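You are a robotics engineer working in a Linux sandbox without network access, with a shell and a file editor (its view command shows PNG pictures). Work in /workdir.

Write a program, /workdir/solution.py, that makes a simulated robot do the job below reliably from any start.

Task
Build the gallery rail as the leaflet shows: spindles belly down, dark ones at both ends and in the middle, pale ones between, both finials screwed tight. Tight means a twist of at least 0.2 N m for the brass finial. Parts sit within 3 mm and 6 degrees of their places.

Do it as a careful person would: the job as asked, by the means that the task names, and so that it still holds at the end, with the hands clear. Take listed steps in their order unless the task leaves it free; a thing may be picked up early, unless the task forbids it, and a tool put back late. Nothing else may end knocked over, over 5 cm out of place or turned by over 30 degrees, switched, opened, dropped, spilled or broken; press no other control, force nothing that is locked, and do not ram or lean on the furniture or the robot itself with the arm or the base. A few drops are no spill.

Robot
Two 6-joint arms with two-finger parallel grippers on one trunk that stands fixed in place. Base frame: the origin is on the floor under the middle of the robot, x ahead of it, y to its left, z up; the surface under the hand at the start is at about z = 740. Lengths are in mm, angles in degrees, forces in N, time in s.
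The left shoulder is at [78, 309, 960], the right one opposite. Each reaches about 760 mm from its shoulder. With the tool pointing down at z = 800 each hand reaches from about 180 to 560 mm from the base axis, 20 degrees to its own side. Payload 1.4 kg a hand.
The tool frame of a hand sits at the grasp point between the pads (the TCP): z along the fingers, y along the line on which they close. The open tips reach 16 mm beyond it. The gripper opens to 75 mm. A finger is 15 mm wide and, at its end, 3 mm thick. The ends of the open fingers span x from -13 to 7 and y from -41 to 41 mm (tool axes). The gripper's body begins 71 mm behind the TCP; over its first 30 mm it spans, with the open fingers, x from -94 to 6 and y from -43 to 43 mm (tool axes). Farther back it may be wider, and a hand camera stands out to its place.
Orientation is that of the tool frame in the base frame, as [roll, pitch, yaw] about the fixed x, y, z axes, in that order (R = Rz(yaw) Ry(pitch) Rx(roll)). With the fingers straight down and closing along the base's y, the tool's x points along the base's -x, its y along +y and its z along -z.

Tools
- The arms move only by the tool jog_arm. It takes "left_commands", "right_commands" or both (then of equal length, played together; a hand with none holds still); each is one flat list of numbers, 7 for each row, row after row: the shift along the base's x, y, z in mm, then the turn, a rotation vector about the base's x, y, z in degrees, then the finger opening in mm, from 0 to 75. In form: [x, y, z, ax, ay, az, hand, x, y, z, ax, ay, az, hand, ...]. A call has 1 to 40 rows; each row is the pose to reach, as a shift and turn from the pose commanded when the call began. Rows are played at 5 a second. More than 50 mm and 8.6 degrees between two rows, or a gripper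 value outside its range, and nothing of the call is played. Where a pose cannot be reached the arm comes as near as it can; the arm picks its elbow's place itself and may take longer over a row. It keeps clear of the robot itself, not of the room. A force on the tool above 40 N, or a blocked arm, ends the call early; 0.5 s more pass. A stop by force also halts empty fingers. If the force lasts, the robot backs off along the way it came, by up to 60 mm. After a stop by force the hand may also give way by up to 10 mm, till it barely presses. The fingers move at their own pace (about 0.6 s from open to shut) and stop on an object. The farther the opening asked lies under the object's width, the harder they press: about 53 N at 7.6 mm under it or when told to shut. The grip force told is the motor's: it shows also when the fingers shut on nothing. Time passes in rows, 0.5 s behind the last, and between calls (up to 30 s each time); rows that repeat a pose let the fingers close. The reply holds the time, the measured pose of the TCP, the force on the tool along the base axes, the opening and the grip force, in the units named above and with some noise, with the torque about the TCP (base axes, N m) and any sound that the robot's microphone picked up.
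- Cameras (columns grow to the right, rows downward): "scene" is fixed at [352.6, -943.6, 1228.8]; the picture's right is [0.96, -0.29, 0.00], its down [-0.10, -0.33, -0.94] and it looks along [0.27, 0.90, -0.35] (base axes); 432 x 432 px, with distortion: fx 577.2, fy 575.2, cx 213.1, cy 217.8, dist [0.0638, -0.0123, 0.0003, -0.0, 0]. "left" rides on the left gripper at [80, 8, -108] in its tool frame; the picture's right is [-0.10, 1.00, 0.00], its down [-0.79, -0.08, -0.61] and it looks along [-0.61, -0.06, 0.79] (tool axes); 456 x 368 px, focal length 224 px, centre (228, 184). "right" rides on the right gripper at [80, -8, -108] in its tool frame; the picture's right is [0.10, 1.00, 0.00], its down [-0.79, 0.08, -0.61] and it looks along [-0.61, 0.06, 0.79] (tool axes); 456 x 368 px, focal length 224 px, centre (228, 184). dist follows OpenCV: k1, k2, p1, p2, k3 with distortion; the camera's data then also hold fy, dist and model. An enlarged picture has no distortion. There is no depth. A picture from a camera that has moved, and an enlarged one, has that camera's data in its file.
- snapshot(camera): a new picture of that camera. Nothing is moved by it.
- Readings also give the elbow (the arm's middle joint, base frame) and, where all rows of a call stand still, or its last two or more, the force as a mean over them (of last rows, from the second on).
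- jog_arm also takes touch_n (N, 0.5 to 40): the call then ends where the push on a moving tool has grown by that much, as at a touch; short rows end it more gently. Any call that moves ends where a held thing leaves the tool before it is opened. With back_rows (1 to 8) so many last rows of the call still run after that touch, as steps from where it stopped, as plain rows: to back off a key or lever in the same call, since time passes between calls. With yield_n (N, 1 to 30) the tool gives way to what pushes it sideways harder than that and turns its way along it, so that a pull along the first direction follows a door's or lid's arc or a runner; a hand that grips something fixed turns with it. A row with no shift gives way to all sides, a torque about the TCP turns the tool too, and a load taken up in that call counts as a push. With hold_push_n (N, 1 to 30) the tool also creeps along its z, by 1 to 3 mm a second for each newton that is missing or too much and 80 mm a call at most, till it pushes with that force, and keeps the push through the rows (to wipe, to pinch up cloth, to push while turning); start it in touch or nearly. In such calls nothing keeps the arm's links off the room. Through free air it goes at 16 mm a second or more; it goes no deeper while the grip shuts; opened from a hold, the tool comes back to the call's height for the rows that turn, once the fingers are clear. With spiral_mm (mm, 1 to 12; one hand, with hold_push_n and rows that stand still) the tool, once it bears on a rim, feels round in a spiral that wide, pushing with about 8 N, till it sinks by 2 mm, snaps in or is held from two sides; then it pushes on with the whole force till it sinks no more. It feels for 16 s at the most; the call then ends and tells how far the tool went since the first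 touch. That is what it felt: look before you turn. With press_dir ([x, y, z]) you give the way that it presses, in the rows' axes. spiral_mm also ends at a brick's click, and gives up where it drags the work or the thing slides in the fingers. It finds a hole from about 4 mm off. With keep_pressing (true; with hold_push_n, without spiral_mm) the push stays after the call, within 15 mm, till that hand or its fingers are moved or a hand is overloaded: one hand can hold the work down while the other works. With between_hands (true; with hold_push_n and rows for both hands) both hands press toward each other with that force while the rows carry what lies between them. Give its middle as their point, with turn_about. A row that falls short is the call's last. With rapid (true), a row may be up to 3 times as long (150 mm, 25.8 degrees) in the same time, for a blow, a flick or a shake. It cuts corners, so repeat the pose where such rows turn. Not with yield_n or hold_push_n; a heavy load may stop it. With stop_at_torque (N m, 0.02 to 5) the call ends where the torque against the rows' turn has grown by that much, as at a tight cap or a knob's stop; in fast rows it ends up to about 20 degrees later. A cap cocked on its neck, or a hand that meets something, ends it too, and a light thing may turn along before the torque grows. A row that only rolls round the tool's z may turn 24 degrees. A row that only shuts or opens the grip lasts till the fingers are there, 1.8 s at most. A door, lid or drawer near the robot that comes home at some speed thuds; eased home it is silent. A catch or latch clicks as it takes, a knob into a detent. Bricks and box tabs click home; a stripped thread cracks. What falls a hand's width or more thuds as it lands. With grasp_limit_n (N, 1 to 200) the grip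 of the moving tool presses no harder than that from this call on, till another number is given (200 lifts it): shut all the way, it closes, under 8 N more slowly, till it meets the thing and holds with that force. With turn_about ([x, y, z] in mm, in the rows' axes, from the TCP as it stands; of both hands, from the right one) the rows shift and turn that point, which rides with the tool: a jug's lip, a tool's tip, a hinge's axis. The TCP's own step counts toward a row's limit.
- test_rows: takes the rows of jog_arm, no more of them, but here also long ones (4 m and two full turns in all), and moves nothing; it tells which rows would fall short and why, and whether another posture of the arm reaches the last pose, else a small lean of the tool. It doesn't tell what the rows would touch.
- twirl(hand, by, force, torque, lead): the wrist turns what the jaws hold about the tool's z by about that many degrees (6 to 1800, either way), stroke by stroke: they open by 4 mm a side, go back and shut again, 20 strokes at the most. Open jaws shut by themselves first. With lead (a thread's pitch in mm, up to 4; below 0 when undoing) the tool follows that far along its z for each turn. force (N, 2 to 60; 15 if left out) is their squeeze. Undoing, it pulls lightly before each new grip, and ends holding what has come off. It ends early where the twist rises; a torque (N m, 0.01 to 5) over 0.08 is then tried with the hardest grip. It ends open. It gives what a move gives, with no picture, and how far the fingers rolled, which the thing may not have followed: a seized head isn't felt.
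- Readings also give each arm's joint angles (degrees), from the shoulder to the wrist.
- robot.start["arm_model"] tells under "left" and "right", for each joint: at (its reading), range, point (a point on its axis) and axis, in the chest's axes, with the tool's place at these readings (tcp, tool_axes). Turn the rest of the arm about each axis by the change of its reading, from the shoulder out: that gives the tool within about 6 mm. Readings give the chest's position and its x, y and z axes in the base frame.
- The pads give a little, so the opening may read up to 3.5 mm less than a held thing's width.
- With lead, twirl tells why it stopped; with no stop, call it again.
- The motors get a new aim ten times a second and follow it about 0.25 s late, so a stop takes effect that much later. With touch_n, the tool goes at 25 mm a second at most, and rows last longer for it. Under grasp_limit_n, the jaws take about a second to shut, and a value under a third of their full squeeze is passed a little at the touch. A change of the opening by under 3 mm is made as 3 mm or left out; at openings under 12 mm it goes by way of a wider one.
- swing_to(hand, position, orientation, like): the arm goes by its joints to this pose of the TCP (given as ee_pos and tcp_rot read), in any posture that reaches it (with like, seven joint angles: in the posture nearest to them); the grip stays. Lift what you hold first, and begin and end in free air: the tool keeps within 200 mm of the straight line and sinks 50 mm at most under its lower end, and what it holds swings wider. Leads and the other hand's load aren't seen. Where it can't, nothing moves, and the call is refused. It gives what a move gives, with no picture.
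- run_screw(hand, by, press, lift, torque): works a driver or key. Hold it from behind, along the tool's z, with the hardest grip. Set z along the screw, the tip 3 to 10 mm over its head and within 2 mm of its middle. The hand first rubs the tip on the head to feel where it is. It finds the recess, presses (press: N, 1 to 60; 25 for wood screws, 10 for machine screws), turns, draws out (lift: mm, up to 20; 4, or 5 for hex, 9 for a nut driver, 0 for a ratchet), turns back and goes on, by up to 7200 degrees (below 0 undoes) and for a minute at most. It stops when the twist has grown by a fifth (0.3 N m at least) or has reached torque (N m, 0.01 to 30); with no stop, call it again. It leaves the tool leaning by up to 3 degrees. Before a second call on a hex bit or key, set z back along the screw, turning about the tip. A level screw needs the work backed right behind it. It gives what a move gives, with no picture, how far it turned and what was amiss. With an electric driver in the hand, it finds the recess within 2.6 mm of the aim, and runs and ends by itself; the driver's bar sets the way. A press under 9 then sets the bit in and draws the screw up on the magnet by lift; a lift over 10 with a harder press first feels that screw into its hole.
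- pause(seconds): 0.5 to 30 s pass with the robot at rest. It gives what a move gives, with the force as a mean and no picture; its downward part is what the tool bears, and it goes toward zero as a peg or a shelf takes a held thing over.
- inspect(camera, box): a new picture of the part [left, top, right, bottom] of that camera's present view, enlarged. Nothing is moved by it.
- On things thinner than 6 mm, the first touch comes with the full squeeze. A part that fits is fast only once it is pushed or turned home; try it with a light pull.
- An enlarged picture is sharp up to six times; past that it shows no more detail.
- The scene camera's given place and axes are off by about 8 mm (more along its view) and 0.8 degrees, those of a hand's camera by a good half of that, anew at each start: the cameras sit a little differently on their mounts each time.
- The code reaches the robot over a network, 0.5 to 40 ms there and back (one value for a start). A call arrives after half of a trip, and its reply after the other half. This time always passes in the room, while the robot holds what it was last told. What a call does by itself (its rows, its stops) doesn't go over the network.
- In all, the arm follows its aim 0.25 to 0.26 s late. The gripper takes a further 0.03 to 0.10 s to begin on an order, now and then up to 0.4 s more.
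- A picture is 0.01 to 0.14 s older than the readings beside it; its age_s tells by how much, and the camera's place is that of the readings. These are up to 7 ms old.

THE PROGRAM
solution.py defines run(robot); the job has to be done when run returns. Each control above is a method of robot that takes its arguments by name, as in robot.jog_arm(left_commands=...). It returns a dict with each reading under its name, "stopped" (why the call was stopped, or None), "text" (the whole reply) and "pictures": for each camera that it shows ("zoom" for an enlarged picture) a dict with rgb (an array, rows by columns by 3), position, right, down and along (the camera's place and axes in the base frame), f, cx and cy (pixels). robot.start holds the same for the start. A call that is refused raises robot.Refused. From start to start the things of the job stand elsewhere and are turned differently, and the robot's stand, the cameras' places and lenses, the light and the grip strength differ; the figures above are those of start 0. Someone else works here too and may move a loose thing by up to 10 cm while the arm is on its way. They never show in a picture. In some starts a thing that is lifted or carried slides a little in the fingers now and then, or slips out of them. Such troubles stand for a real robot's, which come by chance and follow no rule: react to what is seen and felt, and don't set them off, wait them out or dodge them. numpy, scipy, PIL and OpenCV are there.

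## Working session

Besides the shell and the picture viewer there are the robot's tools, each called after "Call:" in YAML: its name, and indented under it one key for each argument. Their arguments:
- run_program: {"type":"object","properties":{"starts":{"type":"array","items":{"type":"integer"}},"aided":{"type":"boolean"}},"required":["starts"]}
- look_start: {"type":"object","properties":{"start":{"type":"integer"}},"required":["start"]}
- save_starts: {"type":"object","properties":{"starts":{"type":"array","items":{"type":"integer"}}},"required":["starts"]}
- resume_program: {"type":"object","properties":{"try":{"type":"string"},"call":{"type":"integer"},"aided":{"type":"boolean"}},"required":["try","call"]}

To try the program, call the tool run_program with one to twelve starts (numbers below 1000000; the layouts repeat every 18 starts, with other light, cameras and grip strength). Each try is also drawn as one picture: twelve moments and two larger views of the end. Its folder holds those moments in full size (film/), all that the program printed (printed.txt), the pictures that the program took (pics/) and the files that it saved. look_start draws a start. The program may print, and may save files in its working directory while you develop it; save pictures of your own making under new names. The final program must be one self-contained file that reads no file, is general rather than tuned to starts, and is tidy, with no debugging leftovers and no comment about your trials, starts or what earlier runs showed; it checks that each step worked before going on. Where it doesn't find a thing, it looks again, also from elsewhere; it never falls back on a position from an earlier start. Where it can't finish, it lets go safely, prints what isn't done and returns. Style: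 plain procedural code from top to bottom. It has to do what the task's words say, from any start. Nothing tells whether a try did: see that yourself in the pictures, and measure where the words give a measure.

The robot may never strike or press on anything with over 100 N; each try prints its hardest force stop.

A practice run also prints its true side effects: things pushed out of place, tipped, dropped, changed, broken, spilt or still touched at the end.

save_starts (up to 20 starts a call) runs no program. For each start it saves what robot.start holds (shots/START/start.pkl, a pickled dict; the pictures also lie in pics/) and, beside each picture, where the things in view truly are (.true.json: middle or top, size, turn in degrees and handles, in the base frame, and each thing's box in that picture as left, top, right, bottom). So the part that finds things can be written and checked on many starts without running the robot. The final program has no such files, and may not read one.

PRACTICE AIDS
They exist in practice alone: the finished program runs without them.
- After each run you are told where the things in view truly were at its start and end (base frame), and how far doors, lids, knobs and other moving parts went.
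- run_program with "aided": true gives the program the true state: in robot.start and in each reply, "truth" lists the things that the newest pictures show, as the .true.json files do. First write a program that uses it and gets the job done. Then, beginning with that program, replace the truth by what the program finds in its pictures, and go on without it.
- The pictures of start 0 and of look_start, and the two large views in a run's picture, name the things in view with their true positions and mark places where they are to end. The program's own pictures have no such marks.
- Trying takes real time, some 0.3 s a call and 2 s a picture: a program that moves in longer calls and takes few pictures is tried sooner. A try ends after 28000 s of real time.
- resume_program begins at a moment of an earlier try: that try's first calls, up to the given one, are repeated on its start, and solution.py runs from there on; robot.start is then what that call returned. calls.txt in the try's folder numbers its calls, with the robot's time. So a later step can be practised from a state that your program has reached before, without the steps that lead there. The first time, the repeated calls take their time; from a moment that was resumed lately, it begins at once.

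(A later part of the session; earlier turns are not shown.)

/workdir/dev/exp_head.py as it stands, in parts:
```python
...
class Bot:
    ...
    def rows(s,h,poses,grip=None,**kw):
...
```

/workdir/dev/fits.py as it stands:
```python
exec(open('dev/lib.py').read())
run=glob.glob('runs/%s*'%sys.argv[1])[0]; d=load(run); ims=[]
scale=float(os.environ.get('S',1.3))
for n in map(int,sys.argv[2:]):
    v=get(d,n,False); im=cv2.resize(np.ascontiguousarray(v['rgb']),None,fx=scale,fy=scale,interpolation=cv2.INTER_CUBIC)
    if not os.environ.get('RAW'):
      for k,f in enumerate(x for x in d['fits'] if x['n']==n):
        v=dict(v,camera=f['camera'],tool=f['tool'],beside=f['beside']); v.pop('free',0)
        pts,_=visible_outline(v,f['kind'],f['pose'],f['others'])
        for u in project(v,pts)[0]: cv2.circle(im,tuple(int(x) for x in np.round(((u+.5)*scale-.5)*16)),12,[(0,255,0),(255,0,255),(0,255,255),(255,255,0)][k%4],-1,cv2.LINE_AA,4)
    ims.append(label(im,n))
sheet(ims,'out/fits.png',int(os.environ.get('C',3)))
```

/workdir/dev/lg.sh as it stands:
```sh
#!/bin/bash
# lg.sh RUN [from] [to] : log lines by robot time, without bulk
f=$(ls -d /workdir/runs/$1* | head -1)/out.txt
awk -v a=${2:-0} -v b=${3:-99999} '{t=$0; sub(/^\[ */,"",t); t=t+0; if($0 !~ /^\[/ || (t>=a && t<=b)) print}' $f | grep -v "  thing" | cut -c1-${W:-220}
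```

View /workdir/out/fits.png

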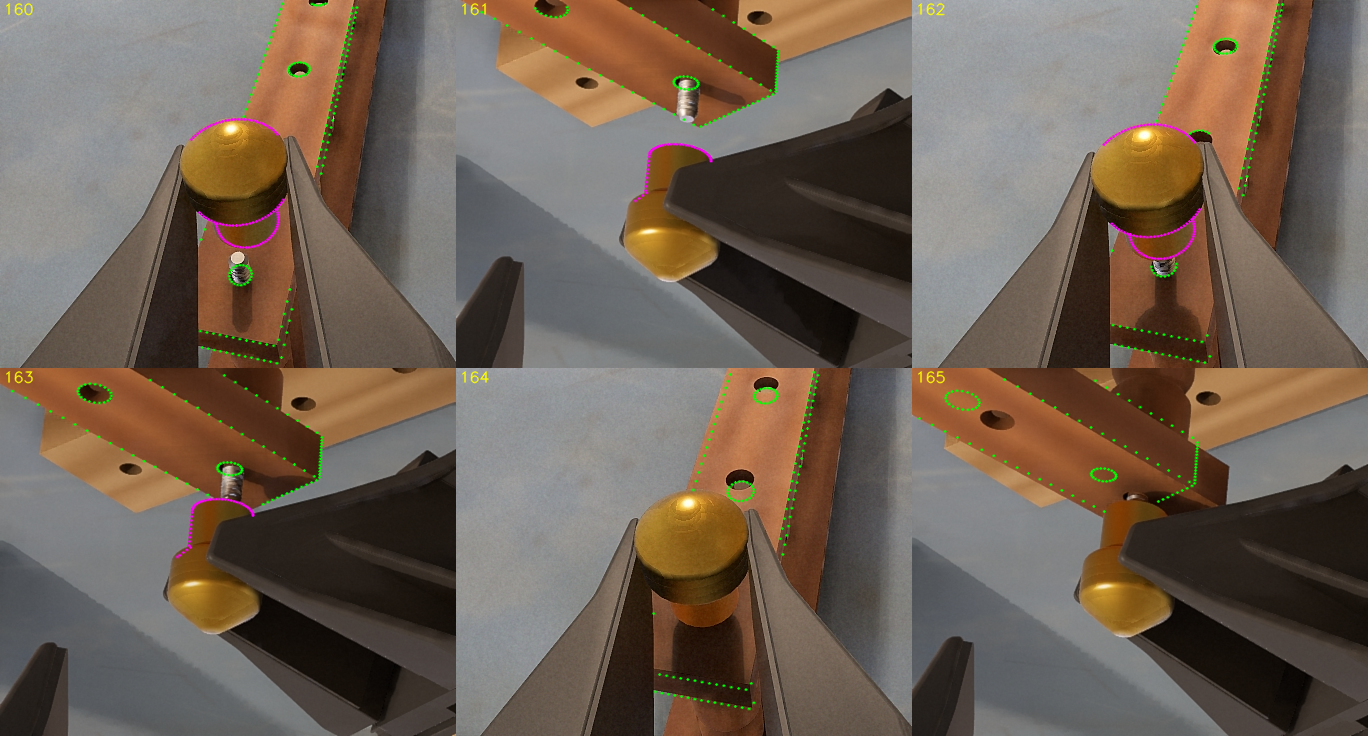

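```bash
cd /workdir && for d in runs/03[3-6]_start*; do echo "== $d"; awk '/> take .*finial/{p=1} /CHECKPOINT (finial|round)/{p=0} p' $d/out.txt | grep -E "> take|creep -2.5|creep 1.5|fit_load|TROUBLE|resting <gen" | python3 -c "
import sys,re
for l in sys.stdin:
    l=l.rstrip()
    if 'creep' in l:
        w=l.split(']')[1].split(); rows=w[4:-2]
        print('     ',' '.join(w[:4]),' '.join(r if r[0]=='W' else r.split(',')[2] for r in rows),'| last',rows[-1],'lag',w[-1])
    elif 'take' in l: print('  ',l.split('take')[1].replace('np.float64',''))
    elif 'fit_load' in l: print('       load',l.split('share')[1])
    else: print('     ',l.split(']',1)[1][:70])
"; done | cut -c1-330
```

```text
== runs/033_start7
== runs/034_start4
    ('left', 'finial', 'brass', '[464.8 338.2 763. ] yaw 0 pitch 15', '->', '[429.4 104.3 873. ] yaw -30 pitch 15', (1.1))
       load  0.96 n 149 moved [-0.33  0.31  0.66] turn [ 0.31 -0.19  0.  ]
       load  0.90 n 137 moved [-0.22  0.21  0.27] turn [ 0.05 -0.06  0.  ]
      creep -2.5 True 12 5.4 4.0 2.1 1.8 0.9 0.4 0.4 0.6 0.4 0.3 -1.3 -4.6 | last -0.8,0.5,-4.6 lag 5.1
      creep 1.5 True 1 0.4 | last -0.8,0.5,0.4 lag 5.1
           resting <genexpr> finial brass fit 0.74
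           resting <genexpr> finial brass fit 0.26
    ('right', 'finial', 'brass', '[ 499.5 -474.4  763. ] yaw -15 pitch 15', '->', '[ 425.3 -317.9  873. ] yaw -0 pitch 15', (1.0))
       load  0.78 n 121 moved [-0.05 -0.16  0.2 ] turn [-0.16  0.02 -0.  ]
       load  0.76 n 125 moved [-0.34 -0.    0.14] turn [-0.09  0.34 -0.  ]
      creep -2.5 True 20 4.1 3.5 3.6 2.4 2.4 2.4 1.6 1.6 1.6 0.8 0.3 -0.2 -0.1 -0.2 -0.3 -0.3 -0.4 -0.6 -0.8 -5.4 | last -0.3,0.4,-5.4 lag 3.7
      creep 1.5 True 1 -0.4 | last -0.3,0.4,-0.4 lag 3.7
           resting <genexpr> finial brass fit 0.23
           resting <genexpr> finial brass fit 0.69
== runs/034_start7
    ('left', 'finial', 'brass', '[516.5 370.9 763. ] yaw 0 pitch 15', '->', '[430.7 175.3 873. ] yaw -15 pitch 15', (1.2))
       load  0.95 n 157 moved [ 0.09  0.03 -0.09] turn [ 0.35 -0.21 -0.  ]
       load  0.78 n 127 moved [-0.18 -0.23  0.1 ] turn [-0.18  0.61 -0.  ]
      creep -2.5 True 19 4.9 2.6 2.3 1.0 0.8 0.8 0.8 0.8 0.8 0.8 0.8 0.6 0.4 0.4 0.3 0.1 0.2 -0.4 -4.6 | last -0.5,-0.8,-4.6 lag 2.1
      creep 1.5 True 1 0.4 | last -0.5,-0.8,0.4 lag 2.1
           resting <genexpr> finial brass fit 0.76
           resting <genexpr> finial brass fit 0.17
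== runs/035_start36
    ('left', 'finial', 'brass', '[549.1 376.9 759.5] yaw 33 pitch 15', '->', '[329.8 462.8 759.5] yaw 30 pitch 15', (2.5))
      creep 1.5 True 7 15.5 8.4 5.2 3.4 2.2 2.2 1.4 | last 0.8,0.6,1.4 lag 1.0
    ('left', 'finial', 'brass', '[330.9 463.5 759. ] yaw 30 pitch -15', '->', '[424.8 216.4 873. ] yaw -15 pitch 75', (10.3))
       load  0.65 n 87 moved [-0.21  0.21 -0.07] turn [-0.91 -0.5   0.02]
       TROUBLE the place for a finial can't be made out @ sight < set_in < f
    ('right', 'finial', 'brass', '[ 694.  -360.7  758.2] yaw 23 pitch 45', '->', '[ 329.8 -462.8  758.2] yaw -30 pitch 45', (23.7))
    < bring < fit_part < build
    ('right', 'finial', 'brass', '[ 682.3 -364.2  763. ] yaw 15 pitch 43', '->', '[ 430.2 -214.6  873. ] yaw 15 pitch 43', (12.7))
       load  0.99 n 131 moved [-0.41  0.04 -0.37] turn [ 0.01  0.76 -0.01]
       load  0.95 n 123 moved [-0.32 -0.09  0.12] turn [ 0.22  0.16 -0.01]
      creep -2.5 True 13 5.2 3.0 1.5 1.5 1.5 1.5 -0.5 -0.7 -1.4 -0.9 -1.4 -1.9 -2.7 | last 0.3,0.4,-2.7 lag -2.6
      creep 1.5 True 2 2.3 0.8 | last 0.3,0.3,0.8 lag -2.9
           resting <genexpr> finial brass fit 0.21
           resting <genexpr> finial brass fit 0.82
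== runs/035_start38
    ('left', 'finial', 'brass', '[363.5 245.4 763. ] yaw 0 pitch 15', '->', '[430.  146.1 873. ] yaw -15 pitch 15', (1.1))
       load  0.90 n 154 moved [ 0.39 -0.03 -0.  ] turn [ 0.44  0.07 -0.  ]
       load  0.79 n 133 moved [-0.24  0.04  0.2 ] turn [-0.16  0.28 -0.  ]
      creep -2.5 True 7 4.3 2.9 1.7 0.7 -0.2 -1.4 -2.9 | last 0.1,-0.5,-2.9 lag 1.3
      creep 1.5 True 3 2.1 1.9 0.2 | last -0.4,-0.7,0.2 lag 1.8
           resting <genexpr> finial brass fit 0.70
           resting <genexpr> finial brass fit 0.18
    ('right', 'finial', 'brass', '[ 357.8 -419.3  759. ] yaw 72 pitch -15', '->', '[ 424.4 -285.6  873. ] yaw 15 pitch 75', (15.9))
       load  0.88 n 121 moved [-3.31 -1.03 -0.06] turn [ 0.01  3.04 -0.01]
       load  0.83 n 116 moved [-0.29 -0.09 -0.02] turn [ 0.17  0.29 -0.02]
      creep -2.5 True 10 4.5 3.4 3.1 1.9 1.5 1.2 -0.7 -1.7 -2.0 -2.7 | last 0.5,0.3,-2.7 lag -3.1
      creep 1.5 True 9 2.3 2.7 2.3 2.2 2.2 2.2 2.0 2.2 0.6 | last -0.4,-0.1,0.6 lag 4.5
           resting <genexpr> finial brass fit 0.91
           resting <genexpr> finial brass fit 0.17
== runs/035_start42
    ('left', 'finial', 'brass', '[470.8 397.  759.5] yaw 48 pitch 15', '->', '[329.8 462.8 759.5] yaw 30 pitch 15', (1.6))
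      creep 1.5 True 6 16.8 9.4 6.1 4.5 1.9 1.1 | last -0.4,-0.3,1.1 lag 0.5
    ('left', 'finial', 'brass', '[329.4 462.5 758.9] yaw 30 pitch -20', '->', '[425.8 217.5 873. ] yaw -15 pitch 70', (10.6))
       load  0.91 n 124 moved [-2.01  0.84  0.49] turn [ 0.66  1.15 -0.02]
       load  0.93 n 130 moved [-0.23  0.1   0.01] turn [ 0.3   0.29 -0.01]
      creep -2.5 True 15 4.7 3.0 2.2 1.8 2.0 0.6 0.5 0.8 0.5 0.5 0.3 0.1 -0.8 -0.8 -2.6 | last -0.9,1.0,-2.6 lag -6.9
      creep 1.5 True 2 2.4 1.1 | last -0.2,0.2,1.1 lag -7.0
           resting <genexpr> finial brass fit 0.53
           resting <genexpr> finial brass fit 0.89
== runs/035_start49
    ('left', 'finial', 'brass', '[344.2 298.8 757.4] yaw -48 pitch -40', '->', '[320.7 457.5 763. ] yaw 30 pitch 50', (32.5))
    < draw_near < build < run
== runs/036_start37
    ('left', 'finial', 'brass', '[447.8 374.1 759. ] yaw 116 pitch -15', '->', '[424.5 226.4 873. ] yaw -15 pitch 75', (12.5))
    < bring < fit_part < build < run
    ('left', 'finial', 'brass', '[487.7 402.6 759.6] yaw -36 pitch 25', '->', '[429.  228.9 873. ] yaw 90 pitch -65', (14.9))
       load  0.71 n 100 moved [0.79 1.33 1.88] turn [ 1.3   1.09 -0.05]
       load  0.72 n 101 moved [ 0.17 -0.18  0.23] turn [-0.57 -0.17  0.03]
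      creep -2.5 True 33 4.5 2.2 1.5 1.2 0.4 0.4 -0.0 -0.3 -0.3 -0.3 -0.7 -0.7 -0.6 -0.6 -0.6 -0.5 -0.7 -0.6 -0.4 -0.7 -0.7 -0.7 -0.8 -0.8 W1.5 -0.4 -0.5 W2.0 -0.8 -0.8 W2.5 -5.4 -5.1 | last -1.4,1.2,-5.1 lag 6.7
      creep 1.5 True 1 -0.1 | last -1.4,1.2,-0.1 lag 6.7
           resting <genexpr> finial brass fit 0.52
           resting <genexpr> finial brass fit 0.56
    ('right', 'finial', 'brass', '[ 544.  -416.1  759.6] yaw 56 pitch 20', '->', '[ 329.8 -462.8  759.6] yaw -30 pitch 20', (5.2))
      creep 1.5 True 7 19.5 11.4 6.8 4.4 3.5 2.5 1.3 | last 0.6,-0.4,1.3 lag 3.5
    ('right', 'finial', 'brass', '[ 330.3 -463.4  759. ] yaw -30 pitch -15', '->', '[ 424.2 -209.9  873. ] yaw 15 pitch 75', (10.2))
       load  0.88 n 119 moved [-3.48 -0.76 -0.76] turn [ 0.52  2.07 -0.03]
       load  0.91 n 122 moved [-0.15  0.03 -0.17] turn [ 0.56 -0.44 -0.02]
      creep -2.5 True 27 4.2 3.5 3.2 3.0 2.1 2.7 2.0 1.1 -0.4 -1.3 -1.1 -1.0 -1.0 -1.8 -1.6 -1.8 -1.5 -1.6 -1.6 -1.5 -1.5 -1.7 -1.6 -1.5 -1.6 -2.3 -6.0 | last -1.4,-0.8,-6.0 lag 3.1
      creep 1.5 True 1 -1.0 | last -1.4,-0.8,-1.0 lag 3.1
           resting <genexpr> finial brass fit 0.89
           resting <genexpr> finial brass fit 0.37
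== runs/036_start41
    ('left', 'finial', 'brass', '[434.7 410.3 759.5] yaw -2 pitch 15', '->', '[430.1 272.1 873. ] yaw 105 pitch -75', (18.7))
       load  0.84 n 125 moved [-1.4   2.3   2.47] turn [0.94 1.86 0.05]
       load  0.79 n 120 moved [0.34 0.46 0.24] turn [ 0.66 -0.71 -0.04]
      creep -2.5 False 40 4.2 4.3 2.7 0.7 1.0 -0.2 -0.2 -0.6 -0.9 -1.0 -1.2 -1.3 -1.2 -1.0 -1.1 -1.2 -1.3 -1.2 -1.5 -1.5 -1.5 -1.5 -1.5 -1.5 -1.6 W1.5 -1.4 -1.5 W2.0 -2.0 -1.4 W2.5 -1.5 -1.5 W3.0 -1.7 -1.6 W4.0 -1.8 -1.5 | last 1.0,-0.4,-1.5 lag 12.1
       load  0.87 n 129 moved [-0.37 -0.4  -0.21] turn [-0.65  0.71  0.01]
       load  0.76 n 112 moved [-0.01 -0.28  0.18] turn [-1.1   0.04 -0.01]
      creep -2.5 False 59 3.4 3.4 3.3 3.3 3.4 3.4 3.3 2.2 2.0 -0.0 -0.1 -0.4 -0.2 -0.3 -0.4 -0.1 -0.2 -0.0 0.3 0.2 1.1 0.7 -0.7 -0.7 -0.4 -0.2 -0.7 -0.4 -0.8 -0.8 -0.7 -0.7 -0.8 -0.8 -0.8 -0.7 -0.7 -0.5 -0.6 -0.7 -0.6 -0.9 -0.9 -0.9 -1.1 -1.4 -1.3 W1.5 -1.2 -1.5 W2.0 -1.3 -1.3 W2.5 -1.4 -1.3 W3.0 -6.5 -6.5 | last -0.5,-0.1,-6.5 
       TROUBLE the place for a finial can't be made out @ sight < set_in < f
== runs/036_start44
    ('left', 'finial', 'brass', '[456.  411.7 759.5] yaw 64 pitch 15', '->', '[329.8 462.7 759.5] yaw 30 pitch 15', (1.9))
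      creep 1.5 True 7 15.0 8.0 5.7 4.0 3.2 2.9 0.6 | last 0.1,0.3,0.6 lag 0.1
    ('left', 'finial', 'brass', '[329.9 463.1 759. ] yaw 30 pitch -15', '->', '[425.4 177.4 873. ] yaw -15 pitch 75', (10.4))
       load  0.69 n 102 moved [ 1.6  -1.03  0.65] turn [ 0.25 -0.94 -0.04]
       load  0.68 n 107 moved [ 0.08 -0.02  0.3 ] turn [1.07 2.43 0.08]
      creep -2.5 False 43 4.8 3.5 2.6 1.6 1.0 0.9 0.5 0.5 0.5 0.3 0.3 0.4 0.4 0.4 0.5 0.2 0.5 0.3 -0.0 -0.0 -0.0 0.1 -0.0 -0.1 -0.2 -0.1 -0.3 -0.4 W1.5 -0.1 -0.2 W2.0 -0.2 -0.0 W2.5 -0.2 -0.1 W3.0 -0.2 -0.3 W4.0 0.0 0.0 | last 1.0,0.4,0.0 lag 10.8
       load  0.66 n 101 moved [-0.28  0.06 -0.27] turn [-0.3  -1.63 -0.04]
       load  0.69 n 108 moved [ 0.08 -0.    0.24] turn [0.68 1.54 0.04]
      creep -2.5 True 51 3.6 3.7 3.5 3.6 3.1 1.3 1.1 0.4 0.2 0.4 0.4 0.2 0.1 0.0 -0.1 -0.0 -0.0 -0.0 -0.3 -0.1 -0.1 -0.2 -0.4 -0.2 -0.3 -0.3 -0.2 -0.3 -0.3 -0.4 -0.3 -0.5 -0.7 -0.8 -0.8 -0.5 -0.6 -0.7 -0.8 W1.5 -0.7 -0.9 W2.0 -0.6 -0.7 W2.5 -0.9 -0.9 W3.0 -5.5 -6.0 | last -1.3,-0.7,-6.0 lag 7.7
      creep 1.5 True 1 -1.0 | last -1.3,-0.7,-1.0 lag 7.7
           resting <genexpr> finial brass fit 0.53
           resting <genexpr> finial brass fit 0.19
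    ('right', 'finial', 'brass', '[ 501.2 -417.8  759.5] yaw -62 pitch 15', '->', '[ 329.8 -462.8  759.5] yaw -30 pitch 15', (2.1))
      creep 1.5 True 7 18.0 11.7 6.3 5.2 3.4 2.5 0.3 | last -0.1,0.3,0.3 lag 2.7
    ('right', 'finial', 'brass', '[ 329.8 -462.5  759. ] yaw -30 pitch -15', '->', '[ 423.3 -254.3  873. ] yaw -0 pitch 75', (11.1))
       load  0.80 n 117 moved [-0.61  0.02  0.35] turn [-0.66  0.52  0.  ]
       load  0.84 n 122 moved [-0.32 -0.14  0.  ] turn [-0.21  0.18  0.  ]
      creep -2.5 True 10 4.3 2.9 1.9 0.6 0.5 0.5 0.3 -0.6 -0.3 -2.9 | last 0.0,0.1,-2.9 lag -4.2
      creep 1.5 True 4 2.1 2.1 1.5 -0.5 | last 0.1,0.4,-0.5 lag -3.2
           resting <genexpr> finial brass fit 0.89
           resting <genexpr> finial brass fit 0.66
== runs/036_start48
    ('left', 'finial', 'brass', '[479.7 488.  763. ] yaw 30 pitch 15', '->', '[429.6 283.6 873. ] yaw 0 pitch 15', (1.0))
       load  0.91 n 144 moved [-1.68  0.23  2.28] turn [ 0.1  -0.09 -0.  ]
       load  0.85 n 138 moved [-0.17  0.05  0.1 ] turn [ 0.29 -0.22  0.  ]
      creep -2.5 True 16 3.8 2.5 2.7 2.7 2.6 2.2 2.3 2.3 1.6 0.0 -0.2 -0.4 -0.5 -0.5 -0.9 -3.9 | last -0.6,-0.4,-3.9 lag 1.7
      creep 1.5 True 1 1.1 | last -0.6,-0.4,1.1 lag 1.7
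           resting <genexpr> finial brass fit 0.58
           resting <genexpr> finial brass fit 0.38
    ('right', 'finial', 'brass', '[ 592.5 -369.   763. ] yaw -15 pitch 25', '->', '[ 433.4 -146.4  873. ] yaw 15 pitch 25', (3.9))
       load  0.83 n 115 moved [ 0.84  0.04 -0.29] turn [ 0.49  0.49 -0.01]
       load  0.66 n 86 moved [-0.12 -0.19  0.28] turn [ 0.35 -0.31 -0.  ]
      creep -2.5 False 42 5.3 4.2 2.7 2.2 1.2 0.8 0.8 0.9 0.9 1.0 1.1 1.0 1.0 1.1 0.9 1.1 1.1 0.9 0.9 0.7 0.6 0.4 0.9 0.8 0.8 0.5 0.8 W1.5 0.7 0.7 W2.0 0.7 0.7 W2.5 0.7 0.7 W3.0 0.5 0.6 W4.0 0.6 0.6 | last 0.2,0.9,0.6 lag 9.7
       load  0.74 n 95 moved [-0.1   0.04  0.05] turn [-0.07  0.31 -0.  ]
       load  0.80 n 101 moved [-0.2   0.33 -0.21] turn [ 0.6   0.84 -0.02]
      creep -2.5 False 49 4.9 3.5 3.6 3.0 2.8 2.8 1.7 1.5 1.6 1.6 0.5 0.5 0.8 0.8 0.9 0.8 0.7 0.7 0.7 0.7 0.9 0.9 1.1 1.0 1.0 0.8 0.7 0.6 0.6 0.3 0.1 0.2 0.5 0.4 W1.5 0.4 0.3 W2.0 0.3 0.5 W2.5 0.4 0.3 W3.0 0.5 0.4 W4.0 0.4 0.4 | last 0.4,0.9,0.4 lag 11.1
       load  0.75 n 95 moved [ 0.13 -0.3   0.21] turn [-0.38 -0.58  0.02]
       load  0.75 n 96 moved [-0.09  0.04  0.04] turn [ 0.04  0.05 -0.  ]
      creep -2.5 False 36 4.1 2.5 1.7 0.7 0.8 0.8 0.6 0.8 0.7 0.7 0.8 0.8 0.8 0.9 0.8 0.5 0.8 0.7 0.6 0.6 0.5 W1.5 0.3 0.4 W2.0 0.3 0.3 W2.5 0.4 0.3 W3.0 0.6 0.3 W4.0 0.4 0.3 | last 0.4,0.3,0.3 lag 11.1
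       load  0.83 n 105 moved [-0.19  0.2  -0.06] turn [ 0.34  0.64 -0.02]
       load  0.66 n 85 moved [ 0.02 -0.3   0.1 ] turn [-0.46 -0.5   0.01]
      creep -2.5 False 60 5.3 1.7 1.6 1.0 0.9 1.0 1.0 1.1 1.1 1.0 1.0 1.0 1.0 1.0 1.0 0.8 0.9 0.7 0.8 0.8 0.8 1.0 0.7 0.9 0.9 0.9 0.7 0.8 0.7 0.6 0.6 1.2 0.8 0.8 0.6 0.7 0.7 0.5 0.6 0.6 0.6 0.6 0.5 0.3 0.4 W1.5 0.4 0.6 W2.0 0.4 0.5 W2.5 0.5 0.4 W3.0 0.6 0.5 W4.0 0.4 0.3 | last 0.8,1.1,0.3 lag 11.4
       TROUBLE a finial doesn't go in @ set_in < fit_part < build < run < ru
== runs/036_start51
    ('left', 'finial', 'brass', '[524. 389. 763.] yaw 15 pitch 15', '->', '[428.8 195.3 873. ] yaw -15 pitch 15', (1.0))
       load  0.86 n 136 moved [-0.78  0.6   0.81] turn [ 0.33  0.13 -0.01]
       load  0.84 n 133 moved [0.01 0.04 0.04] turn [ 0.16 -0.11 -0.  ]
      creep -2.5 True 16 2.9 2.9 3.3 3.3 3.2 2.7 2.8 1.9 1.8 1.5 -0.9 -1.4 -1.0 -2.1 -2.1 -4.0 | last -0.1,0.5,-4.0 lag -0.3
      creep 1.5 True 1 1.0 | last -0.1,0.5,1.0 lag -0.3
           resting <genexpr> finial brass fit 0.75
           resting <genexpr> finial brass fit 0.23
    ('right', 'finial', 'brass', '[ 524.1 -406.6  763. ] yaw 0 pitch 15', '->', '[ 431.1 -234.7  873. ] yaw 15 pitch 15', (1.0))
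       load  0.93 n 150 moved [-1.63 -0.66  1.79] turn [ 0.55 -0.27 -0.  ]
       load  0.84 n 134 moved [-0.39 -0.12  0.18] turn [0.03 0.27 0.  ]
      creep -2.5 True 11 4.8 2.8 1.3 1.1 1.1 -0.5 -0.9 -1.0 -1.2 -1.1 -3.2 | last -0.7,-0.1,-3.2 lag 2.9
      creep 1.5 True 2 1.8 -0.2 | last -0.1,0.0,-0.2 lag 2.1
           resting <genexpr> finial brass fit 0.27
           resting <genexpr> finial brass fit 0.68
== runs/036_start52
    ('left', 'finial', 'brass', '[462.6 368.7 763. ] yaw 0 pitch 15', '->', '[430.3 165.2 873. ] yaw -30 pitch 15', (1.1))
       load  0.93 n 158 moved [ 0.25 -0.11 -0.08] turn [ 0.39 -0.11 -0.  ]
       load  0.85 n 145 moved [-0.09 -0.07  0.09] turn [ 0.08 -0.2  -0.  ]
      creep -2.5 True 13 4.7 1.8 1.1 0.3 0.3 0.4 0.4 0.2 -0.8 -0.8 -0.9 -1.8 -3.1 | last -0.4,0.2,-3.1 lag 1.4
      creep 1.5 True 2 1.9 -0.5 | last -0.3,0.0,-0.5 lag 0.2
           resting <genexpr> finial brass fit 0.73
           resting <genexpr> finial brass fit 0.15
    ('right', 'finial', 'brass', '[ 396.7 -470.8  759. ] yaw -76 pitch -15', '->', '[ 424.  -264.8  873. ] yaw 0 pitch 75', (13.9))
       load  0.87 n 118 moved [-3.86 -0.37 -0.33] turn [ 0.53  3.14 -0.03]
       load  0.89 n 117 moved [-0.27  0.04 -0.27] turn [-0.22 -0.81  0.02]
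      creep -2.5 True 16 4.7 4.1 4.0 2.5 1.1 -0.6 -1.8 -1.8 -1.7 -1.7 -2.1 -2.1 -2.1 -1.9 -2.0 -2.5 | last -0.1,0.4,-2.5 lag 3.7
      creep 1.5 True 6 2.5 2.4 2.8 2.7 2.6 2.7 | last 0.7,0.5,2.7 lag 9.7
           resting <genexpr> finial brass fit 0.00
           resting <genexpr> finial brass fit 0.00
       TROUBLE a finial doesn't stand in its seat @ fit_part < build < run <
```

```bash
cd /workdir && W=200 dev/lg.sh 036_start48 1120 1440 | grep -v "resting\|thing" | cut -c1-170 | head -70; cat src/20_edges.py
```

```text
[ 1123 c1040 v170]     creep 2 True 7 0.8,2.6,17.1 -0.1,1.1,9.1 0.3,0.8,5.6 -0.6,0.6,3.7 -1.0,-0.5,2.3 -1.2,-0.5,0.3 -0.6,-0.8,-0.0 lag 3.6
[ 1124 c1041 v170]     fingers {'right': 0} [(array([ 591.5, -371.6,  763. ]), array([ 2.1, -0. ,  0.2]), 24.8, 52.0)]
[ 1127 c1045 v170]     ease_up -0.4,0.0,0.4 -1.1,0.2,0.4 -3.6,0.4,2.5 0.6,-0.2,9.8
[ 1136 c1051 v172]     fit sight top v170 share 0.89 n 142 moved [-2.4   8.06 -0.07] turn [ 0.    0.   -0.11]
[ 1136 c1051 v172]     fit sight top v171 share 0.85 n 92 moved [-2.05 -0.9   0.45] turn [0.   0.   0.06]
[ 1136 c1051 v172]     fit fit_load finial v170 share 0.83 n 115 moved [ 0.84  0.04 -0.29] turn [ 0.49  0.49 -0.01]
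[ 1140 c1056 v172]     creep 5 True 6 0.0,-7.0,16.8 1.2,-5.5,14.8 0.1,-3.5,11.5 -0.4,-0.8,8.2 -0.3,-0.5,6.0 0.2,-0.3,4.3 lag 0.1
[ 1140 c1058 v174]     fit sight top v172 share 0.51 n 78 moved [-2.34  7.16 -0.87] turn [ 0.    0.   -0.02]
[ 1140 c1058 v174]     fit sight top v173 share 0.84 n 98 moved [-1.27 -0.89  0.64] turn [ 0.    0.   -0.04]
[ 1140 c1058 v174]     fit fit_load finial v172 share 0.66 n 86 moved [-0.12 -0.19  0.28] turn [ 0.35 -0.31 -0.  ]
[ 1178 c1094 v174]     creep -2.5 False 42 -0.0,0.5,5.3 1.1,1.3,4.2 0.4,0.9,2.7 0.2,0.8,2.2 -0.3,-0.2,1.2 -0.1,-0.5,0.8 -0.0,-0.5,0.8 0.9,0.2,0.9 0.8,0.2,0.9 0.7,0.4,1.0 
[ 1181 c1098 v174]     ease_up -1.5,-0.9,0.1 -6.3,-3.2,0.3 -5.5,-2.9,2.1 -2.0,-1.3,6.2
[ 1182 c1101 v176]     fit sight top v174 share 0.56 n 90 moved [-2.17  6.96 -0.63] turn [ 0.    0.   -0.04]
[ 1182 c1101 v176]     fit sight top v175 share 0.86 n 95 moved [-1.33 -0.56  0.14] turn [0. 0. 0.]
[ 1182 c1101 v176]     fit fit_load finial v174 share 0.74 n 95 moved [-0.1   0.04  0.05] turn [-0.07  0.31 -0.  ]
[ 1186 c1107 v176]     creep 5 True 7 -2.6,-1.5,17.1 -0.7,0.4,14.2 1.3,1.3,11.4 -0.1,0.7,8.7 -0.5,0.5,6.9 -0.5,0.4,6.1 0.0,0.1,4.9 lag 1.7
[ 1186 c1109 v178]     fit sight top v176 share 0.54 n 83 moved [-2.1   6.51 -0.81] turn [ 0.    0.   -0.04]
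[ 1186 c1109 v178]     fit sight top v177 share 0.85 n 101 moved [-0.89 -0.32 -0.01] turn [ 0.    0.   -0.01]
[ 1186 c1109 v178]     fit fit_load finial v176 share 0.80 n 101 moved [-0.2   0.33 -0.21] turn [ 0.6   0.84 -0.02]
[ 1229 c1152 v178]     creep -2.5 False 49 -0.3,0.9,4.9 -0.3,0.8,3.5 -0.3,0.8,3.6 -0.1,0.2,3.0 0.6,-0.3,2.8 0.6,-0.3,2.8 -0.6,-0.9,1.7 -0.4,-0.8,1.5 -0.4,-0.8,1.6 -0.4,-0
[ 1232 c1156 v178]     ease_up -0.6,-0.8,0.1 -4.0,-2.2,0.1 -7.0,-3.7,1.1 -3.7,-1.8,5.2
[ 1233 c1159 v180]     fit sight top v178 share 0.55 n 88 moved [-1.93  6.84 -0.46] turn [ 0.    0.   -0.05]
[ 1233 c1159 v180]     fit sight top v179 share 0.90 n 103 moved [-1.45 -0.46 -0.05] turn [0.   0.   0.02]
[ 1233 c1159 v180]     fit fit_load finial v178 share 0.75 n 95 moved [ 0.13 -0.3   0.21] turn [-0.38 -0.58  0.02]
[ 1239 c1166 v180]     creep 5 True 8 -3.1,-1.7,14.3 -1.0,-0.2,15.8 2.0,1.1,12.0 0.5,-0.2,7.9 -0.3,0.1,7.0 -0.4,0.1,6.8 0.2,0.3,5.6 -0.5,-0.1,3.9 lag 1.4
[ 1239 c1168 v182]     fit sight top v180 share 0.52 n 78 moved [-1.93  6.68 -0.61] turn [ 0.    0.   -0.03]
[ 1239 c1168 v182]     fit sight top v181 share 0.82 n 93 moved [-1.28 -0.43 -0.06] turn [ 0.  0. -0.]
[ 1239 c1168 v182]     fit fit_load finial v180 share 0.75 n 96 moved [-0.09  0.04  0.04] turn [ 0.04  0.05 -0.  ]
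[ 1272 c1198 v182]     creep -2.5 False 36 -0.6,0.1,4.1 -0.1,0.4,2.5 0.0,0.5,1.7 0.2,0.2,0.7 0.2,0.3,0.8 1.1,0.5,0.8 0.9,0.9,0.6 1.1,0.7,0.8 1.0,0.6,0.7 1.1,0.5,0.7 1.2,0
[ 1275 c1202 v182]     ease_up -0.3,-0.9,0.4 -3.7,-2.4,0.4 -5.4,-2.7,0.6 -1.8,-0.7,4.8
[ 1276 c1205 v184]     fit sight top v182 share 0.56 n 92 moved [-2.    7.38 -0.45] turn [0. 0. 0.]
[ 1276 c1205 v184]     fit sight top v183 share 0.85 n 93 moved [-1.09 -0.35  0.05] turn [0.   0.   0.04]
[ 1276 c1205 v184]     fit fit_load finial v182 share 0.83 n 105 moved [-0.19  0.2  -0.06] turn [ 0.34  0.64 -0.02]
[ 1282 c1212 v184]     creep 5 True 8 -2.2,-1.0,16.0 -0.4,-0.2,14.7 1.2,0.5,11.0 -0.3,-0.2,8.7 -0.6,-0.2,7.6 -0.2,-0.2,7.7 0.6,0.2,6.4 0.8,0.3,4.9 lag 2.3
[ 1282 c1214 v186]     fit sight top v184 share 0.54 n 82 moved [-2.    6.58 -0.73] turn [ 0.    0.   -0.05]
[ 1282 c1214 v186]     fit sight top v185 share 0.89 n 105 moved [-0.96 -0.21 -0.07] turn [0.   0.   0.06]
[ 1282 c1214 v186]     fit fit_load finial v184 share 0.66 n 85 moved [ 0.02 -0.3   0.1 ] turn [-0.46 -0.5   0.01]
[ 1333 c1268 v186]     creep -2.5 False 60 0.9,0.8,5.3 -1.4,-0.5,1.7 -1.1,-0.5,1.6 -1.1,-0.4,1.0 0.6,0.3,0.9 0.6,0.2,1.0 0.6,0.2,1.0 0.6,0.3,1.1 0.5,0.2,1.1 0.6,0.2,1.0 0
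[ 1336 c1272 v186]     ease_up 0.3,-0.1,0.5 -1.4,-1.1,0.6 -6.7,-3.6,0.8 -2.9,-1.7,4.7
[ 1336 c1272 v186] TROUBLE a finial doesn't go in @ set_in < fit_part < build < run < run < <module>
[ 1338 c1274 v186]     fingers {'left': 53.8, 'right': 0} [(array([ 326.6,  124.7, 1042.7]), array([-0.2, -0.1, -0.2]), 53.8, 0.0), (array([ 429.4, -139.7,  882.6]), arra
[ 1394 c1320 v214] CHECKPOINT round 1320
[ 1401 c1324 v216]     fit sight top v214 share 0.87 n 140 moved [ 1.19 -2.56  0.43] turn [0.   0.   0.12]
[ 1401 c1324 v216]     fit sight top v215 share 0.81 n 101 moved [-2.   -0.38 -0.31] turn [0.   0.   0.09]
[ 1401 c1324 v216]     fit fit_load finial v214 share 0.84 n 108 moved [-0.51  0.34  0.04] turn [ 0.44  1.14 -0.04]
[ 1405 c1330 v216]     creep 5 True 7 -2.9,-0.4,16.2 0.3,0.9,15.8 -0.0,0.4,10.0 -0.2,0.4,7.7 -0.0,0.4,7.2 -0.2,0.4,6.8 -0.5,0.2,4.6 lag 1.1
[ 1405 c1332 v218]     fit sight top v216 share 0.88 n 134 moved [ 1.03 -2.66  0.24] turn [0.   0.   0.11]
[ 1405 c1332 v218]     fit sight top v217 share 0.85 n 105 moved [-1.67 -0.4  -0.14] turn [0.   0.   0.07]
[ 1405 c1332 v218]     fit fit_load finial v216 share 0.78 n 99 moved [-0.19 -0.18  0.12] turn [-0.03 -0.21  0.01]
[ 1412 c1341 v218]     creep -2.5 True 10 -0.5,0.1,4.9 0.3,0.5,3.0 0.7,0.7,2.8 -0.4,0.2,1.5 -0.6,0.0,0.0 -0.3,0.1,-0.1 -0.1,0.1,-0.3 -0.2,-0.1,-0.8 -0.9,-0.5,-2.0 -0.8,-0
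[ 1412 c1341 v218]     creep 1.5 True 1 -0.8,-0.2,-0.0 lag 1.2
[ 1418 c1345 v218]     fingers {'right': 40.0} [(array([ 431.7, -137.2,  872.7]), array([ 0.9, -0.2,  0.5]), 39.8, 0.1)]
[ 1419 c1348 v220] CHECKPOINT finial 1348
[ 1426 c1351 v221]     fit look_at_rail top v220 share 0.81 n 197 moved [ 0.41 -8.39  0.  ] turn [ 0.    0.   -0.05]
[ 1433 c1360 v221]     creep 2 True 10 -1.4,6.6,35.1 1.6,5.7,30.8 -0.4,3.2,24.0 -0.8,1.5,14.9 1.7,0.5,9.5 0.3,-0.0,5.4 0.0,-0.0,5.3 -0.2,0.0,4.2 0.6,-0.2,2.1 -0.3,-0.7,0.
[ 1434 c1361 v221]     fingers {'left': 0} [(array([428. , 240.5, 850.1]), array([-0.2, -0. , -0.4]), 31.5, 51.9)]
[ 1439 c1363 v222]     fit look_at_rail top v221 share 0.84 n 164 moved [-0.54 -7.26  0.  ] turn [0.   0.   0.21]
# ---------------------------------------------------------------- outlines and edge fitting

def project(view, points):
    """Pixel places of points, and their depths."""
    local = (points - view["camera"][0]) @ view["camera"][1]
    depth = np.maximum(local[..., 2:], 1.0)
    return local[..., :2] / depth * view["f"] + view["centre"], depth[..., 0]


def on_plane(view, pixels, height):
    """Where the rays through these pixels meet a level plane."""
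    rays = np.c_[(pixels - view["centre"]) / view["f"], np.ones(len(pixels))] @ view["camera"][1].T
    return view["camera"][0] + rays * ((height - view["camera"][0][2]) / np.minimum(rays[:, 2], -1e-3))[:, None]


def sample(image, pixels):
    """Bilinear values of an image at pixel places; zero outside it."""
    flat = pixels.reshape(-1, 2).astype(np.float32)
    grid = np.pad(flat, ((0, -len(flat) % 256 or 256), (0, 0))).reshape(-1, 256, 2)
    values = cv2.remap(image, grid, None, cv2.INTER_LINEAR)
    return values.reshape(-1, *image.shape[2:])[:len(flat)].reshape(*pixels.shape[:-1], *image.shape[2:])


def finger_corners(gap, side):
    return np.array([[x, side * (gap / 2 + y), z] for z, thick, reach in FINGER
                     for x, y in ((6, 0), (6, thick), (-reach, 0), (-reach, 0.6 * thick))])


def free_mask(view):
    """1 where the picture isn't covered by the gripper itself, or by the other one if that is beside it."""
    if "free" not in view:
        mask = np.ones(view["rgb"].shape[:2], np.uint8)
        for tool, opening in [(view["tool"], view["gap"])] + view.get("beside", []):
            pieces = [np.array(list(itertools.product((-94, 9), (-64, 64), (-130, -61))), float)]
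            for side in (-1, 1):
                corners = finger_corners(opening, side)
                pieces += [corners[i:i + 8] for i in range(0, len(corners) - 4, 4)]
            for piece in pieces:
                pixels = project(view, tool[0] + piece @ tool[1].T)[0]
                cv2.fillConvexPoly(mask, cv2.convexHull(np.clip(pixels, -9000, 9000).round().astype(np.int32)), 0)
        grow = 2 * int(1 + view["f"] / 250) + 1
        view["free"] = cv2.erode(mask, np.ones((grow, grow), np.uint8), borderValue=0).astype(np.float32)
    return view["free"]


def edge_tensor(view, blur):
    """Products of the colour gradients (xx, xy, yy), weighing hue more than shade."""
    if ("edges", blur) not in view:
        sharp, soft = (cv2.GaussianBlur(view["rgb"].astype(np.float32), (0, 0), size) for size in (blur, blur + 3))
        mix = np.array([[1.6, 2, 1 / 3], [0, -2, 1 / 3], [-1.6, 0, 1 / 3]], np.float32)
        dx, dy = ((cv2.Scharr(sharp, -1, *way, scale=(blur + 0.5) / 32) / (soft + 20)) @ mix for way in ((1, 0), (0, 1)))
        view["edges", blur] = np.dstack([(dx * dx).sum(2), (dx * dy).sum(2), (dy * dy).sum(2)])
    return view["edges", blur]


def edge_response(view, blur, pixels, normals):
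    """The strength of the edge across each normal, and how much (0 to 1) it looks like an outline."""
    xx, xy, yy = np.moveaxis(sample(edge_tensor(view, blur), pixels), -1, 0)
    nx, ny = normals[..., 0], normals[..., 1]
    across = np.maximum(xx * nx * nx + 2 * xy * nx * ny + yy * ny * ny, 0)
    return np.sqrt(across), across / (across + 5 * np.maximum(xx + yy - across, 0) + 0.03 ** 2)


def turned_outline(kind, eye):
    """Points and tangents of a turned part's outline, seen from eye; all in the part's own frame."""
    profile = np.array(PROFILE[kind], float)
    closed = np.vstack([[profile[0, 0], 0], profile, [profile[-1, 0], 0]])
    away, toward = np.hypot(eye[0], eye[1]) + 1e-6, np.arctan2(eye[1], eye[0])
    dh, dr = np.diff(closed, axis=0).T
    grazing = (closed[:-1, 1] * dh + dr * (eye[2] - closed[:-1, 0])) / (away * np.maximum(dh, 1e-6))
    angles = np.arccos(np.clip(grazing, -1, 1))
    rows = []
    for i, (h, r) in enumerate(closed[:-1]):
        if abs(grazing[i]) < 1:
            count = max(1, int(np.hypot(dh[i], dr[i]) / 1.2))
            rows += [(h + t * dh[i], r + t * dr[i], angles[i], dh[i], dr[i], 0) for t in (np.arange(count) + 0.5) / count]
        if i and dh[i - 1] * dr[i] < dh[i] * dr[i - 1]:
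            count = int(abs(angles[i] - angles[i - 1]) * r / 0.8 + 0.5)
            rows += [(h, r, angles[i - 1] + (k + 0.5) / count * (angles[i] - angles[i - 1]), 0, 0, 1) for k in range(count)]
    h, r, angle, up, out, around = np.tile(np.array(rows), (2, 1)).T
    angle = toward + angle * np.repeat([1, -1], len(rows))
    cos, sin = np.cos(angle), np.sin(angle)
    points = np.c_[r * cos, r * sin, h]
    tangents = unit(np.c_[out * cos - around * sin, out * sin + around * cos, up])
    seen = ~hidden_by_turned(kind, points, eye, -0.12)
    return points[seen], tangents[seen]


def hidden_by_turned(kind, points, eye, grow):
    """Whether a turned part, grown by some mm, lies between points and the eye (in the part's frame)."""
    heights, radii = np.array(PROFILE[kind], float).T
    rays = unit(eye - points)
    nearest = np.clip(-(points[:, :2] * rays[:, :2]).sum(1) / ((rays[:, :2] ** 2).sum(1) + 1e-9), 0, 300)
    steps = np.maximum(nearest[:, None] + np.arange(-30, 40, 1.5), 0.7)
    path = points[:, None] + steps[..., None] * rays[:, None]
    radius = np.interp(path[..., 2], heights + 1e-6 * np.arange(len(heights)), radii + grow, -1, -1)
    return (np.hypot(path[..., 0], path[..., 1]) < radius).any(1)


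def board_outline(kind, eye, raised):
    """Points and tangents of a board's top edges, its upright corners, the rims of its holes and, if raised, its lower edges."""
    length, width, height = BOARD[kind]
    corners = np.array([[1, 1, 0], [-1, 1, 0], [-1, -1, 0], [1, -1, 0]]) * [length / 2, width / 2, 0]
    lines, facing = [], []
    for a, b in zip(corners, np.roll(corners, -1, 0)):
        facing.append((eye - a) @ unit(a + b) > 0)
        lines += [(a + height * UP, b + height * UP)] * bool(facing[-1] or eye[2] > height + 15)
        lines += [(a, b)] * bool(facing[-1] and raised)
    lines += [(a, a + height * UP) for i, a in enumerate(corners) if facing[i] != facing[i - 1]]
    points, tangents = [], []
    for a, b in lines:
        size = np.linalg.norm(b - a)
        count = int(size / (4 if size > 100 else 2 if size > 20 else 1))
        points.append(a + np.outer((np.arange(count) + 0.5) / count, b - a))
        tangents.append(np.tile(unit(b - a), (count, 1)))
    angle = np.linspace(0, 2 * np.pi, 20, endpoint=False)
    for place, radius in HOLES[kind]:
        if unit(eye - [place, 0, height])[2] > 0.2:
            points.append(np.c_[place + radius * np.cos(angle), radius * np.sin(angle), np.full(20, height)])
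            tangents.append(np.c_[-np.sin(angle), np.cos(angle), np.zeros(20)])
    return np.vstack(points), np.vstack(tangents)


def fingertip_outline(side):
    """Points and tangents along the end of a fully open finger, in the tool's frame."""
    corners = np.array([[5, 44.1, -6], [5, 40.3, 15.5], [5, 38.0, 15.5], [5, 36.6, 10]]) * [1, side, 1]
    lines = [(a, b, (np.arange(n) + 1) / (n + 1)) for a, b, n in zip(corners, corners[1:], (24, 7, 6))]
    return (np.vstack([a + np.outer(t, b - a) for a, b, t in lines]),
            np.vstack([np.tile(unit(b - a), (len(t), 1)) for a, b, t in lines]))


def hidden_by(kind, pose, points, eye):
    """Whether a part at a pose lies between points and the eye."""
    points, eye = (points - pose[0]) @ pose[1], (eye - pose[0]) @ pose[1]
    if kind in PROFILE:
        return hidden_by_turned(kind, points, eye, 1.0)
    length, width, height = BOARD[kind]
    ends = [(np.array(corner) - points) / (eye - points + 1e-9)
            for corner in ([-length / 2 - 1, -width / 2 - 1, 0], [length / 2 + 1, width / 2 + 1, height])]
    enter, leave = np.minimum(*ends).max(1), np.maximum(*ends).min(1)
    return (enter < leave) & (leave > 0.01) & (enter < 1)


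def visible_outline(view, kind, pose, others):
    """The outline's points that the view shows, and the outline's normals there in the picture."""
    eye = view["camera"][0]
    if kind in (-1, 1):
        points, tangents = fingertip_outline(kind)
    elif kind in PROFILE:
        points, tangents = turned_outline(kind, (eye - pose[0]) @ pose[1])
    else:
        points, tangents = board_outline(kind, (eye - pose[0]) @ pose[1], pose[0][2] > TABLE + 30)
    points, tangents = pose[0] + points @ pose[1].T, tangents @ pose[1].T
    pixels, depth = project(view, points)
    seen = (depth > 20) & ((sample(free_mask(view), pixels) > 0.9) | (kind in (-1, 1)))
    for other, other_pose in others:
        if seen.any():
            seen[seen] = ~hidden_by(other, other_pose, points[seen], eye)
    along = unit(project(view, points + 0.1 * tangents)[0] - pixels)
    return points[seen], np.c_[along[:, 1], -along[:, 0]][seen]


def slide(direction, spread, search=0):
    """A freedom of a fitted part: a shift, with its expected size and the range that is searched."""
    return {"shift": np.asarray(direction, float), "axis": ZERO, "about": ZERO, "spread": spread, "search": search}


def swivel(axis, about, spread, search=0):
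    """A freedom of a fitted part: a turn about a point."""
    return {"shift": ZERO, "axis": np.asarray(axis, float), "about": about, "spread": spread, "search": search}


def displaced(pose, freedoms, amounts):
    for freedom, amount in zip(freedoms[::-1], amounts[::-1]):
        rotation = turn(freedom["axis"] * amount)
        pose = compose((freedom["shift"] * amount + freedom["about"] - rotation @ freedom["about"], rotation), pose)
    return pose


def motions(points, freedoms, amounts):
    """How each point moves for one unit of each freedom."""
    shift = sum(f["shift"] * a for f, a in zip(freedoms, amounts))
    return np.array([f["shift"] + np.radians(np.cross(f["axis"], points - f["about"] - shift)) for f in freedoms])


def search_outline(views, kind, pose, freedoms, others):
    """The amounts of the freedoms, out of a grid, at which the outline lies best on edges."""
    none = np.zeros(len(freedoms))
    parts = [(view, *visible_outline(view, kind, pose, others)) for view in views]
    parts = [(view, points[::1 + len(points) // 150], normals[::1 + len(points) // 150])
             for view, points, normals in parts if len(points) > 3]
    if not parts:
        return none
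    rates = np.max([np.linalg.norm(project(view, points + motions(points, freedoms, none))[0]
                                   - project(view, points)[0], axis=2).mean(1) for view, points, _ in parts], axis=0)
    ranges = np.array([f["search"] for f in freedoms], float)
    step = 2.5
    while np.prod(2 * np.ceil(ranges * rates / step) + 1) > 6000:
        step *= 1.2
    grid = np.array(list(itertools.product(*[np.linspace(-r, r, 2 * int(np.ceil(r * rate / step)) + 1)
                                             for r, rate in zip(ranges, rates)])))
    score = 0
    for view, points, normals in parts:
        pixels = project(view, points + np.tensordot(grid, motions(points, freedoms, none), 1))[0]
        score = score + edge_response(view, max(1.5, round(step / 2)), pixels, normals)[1].sum(1)
    return grid[np.argmax(score * (1 - 0.04 * ((grid / (ranges + 1e-9)) ** 2).sum(1)))]


def edge_offsets(view, pixels, normals, reach):
    """For each outline point the way to the best edge along its normal, and that edge's quality."""
    offsets = np.arange(-reach, reach + 0.1, 0.5)
    strength, quality = edge_response(view, 1.0, pixels[:, None] + offsets[:, None] * normals[:, None], normals[:, None])
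    peak = (strength[:, 1:-1] >= strength[:, :-2]) & (strength[:, 1:-1] > strength[:, 2:])
    merit = peak * (quality * np.sqrt(strength) * np.exp(-0.5 * (offsets / (0.7 * reach)) ** 2))[:, 1:-1]
    rows, best = np.arange(len(pixels)), merit.argmax(1) + 1
    low, mid, high = (strength[rows, np.clip(best + k, 0, len(offsets) - 1)] for k in (-2, 0, 2))
    between = np.clip(0.5 * (low - high) / np.minimum(low - 2 * mid + high, -1e-9), -0.5, 0.5)
    return offsets[best] + between, quality[rows, best] * (merit.max(1) > 0)


def fit_outline(views, kind, pose, freedoms, others=()):
    """Fits a part to the views' edges. Gives its pose, the share of its outline found, and the points found."""
    amounts = search_outline(views, kind, pose, freedoms, others)
    prior = np.diag([f["spread"] ** -2.0 for f in freedoms])
    found = total = 0
    for reach in (7, 5, 4, 3, 3, 2.5, 2.5):
        normal, right, found, total = prior.copy(), -prior @ amounts, 0, 0
        for view in views:
            points, normals = visible_outline(view, kind, displaced(pose, freedoms, amounts), others)
            if len(points):
                pixels = project(view, points)[0]
                offsets, quality = edge_offsets(view, pixels, normals, reach)
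                rates = ((project(view, points + 0.01 * motions(points, freedoms, amounts))[0] - pixels) * normals).sum(2) * 100
                weights = quality / (1 + (offsets / (0.3 * reach)) ** 2) ** 2
                normal += (rates * weights) @ rates.T
                right += (rates * weights) @ offsets
                found, total = found + ((quality > 0.4) & (np.abs(offsets) < 1.5)).sum(), total + len(points)
        amounts = amounts + np.linalg.solve(normal, right)
    return displaced(pose, freedoms, amounts), found / max(total, 1), found
```

```bash
cd /workdir && S=1 python3 dev/fits.py 036_start48 170 171 172 173 176 177
```

```text
(no output)
```

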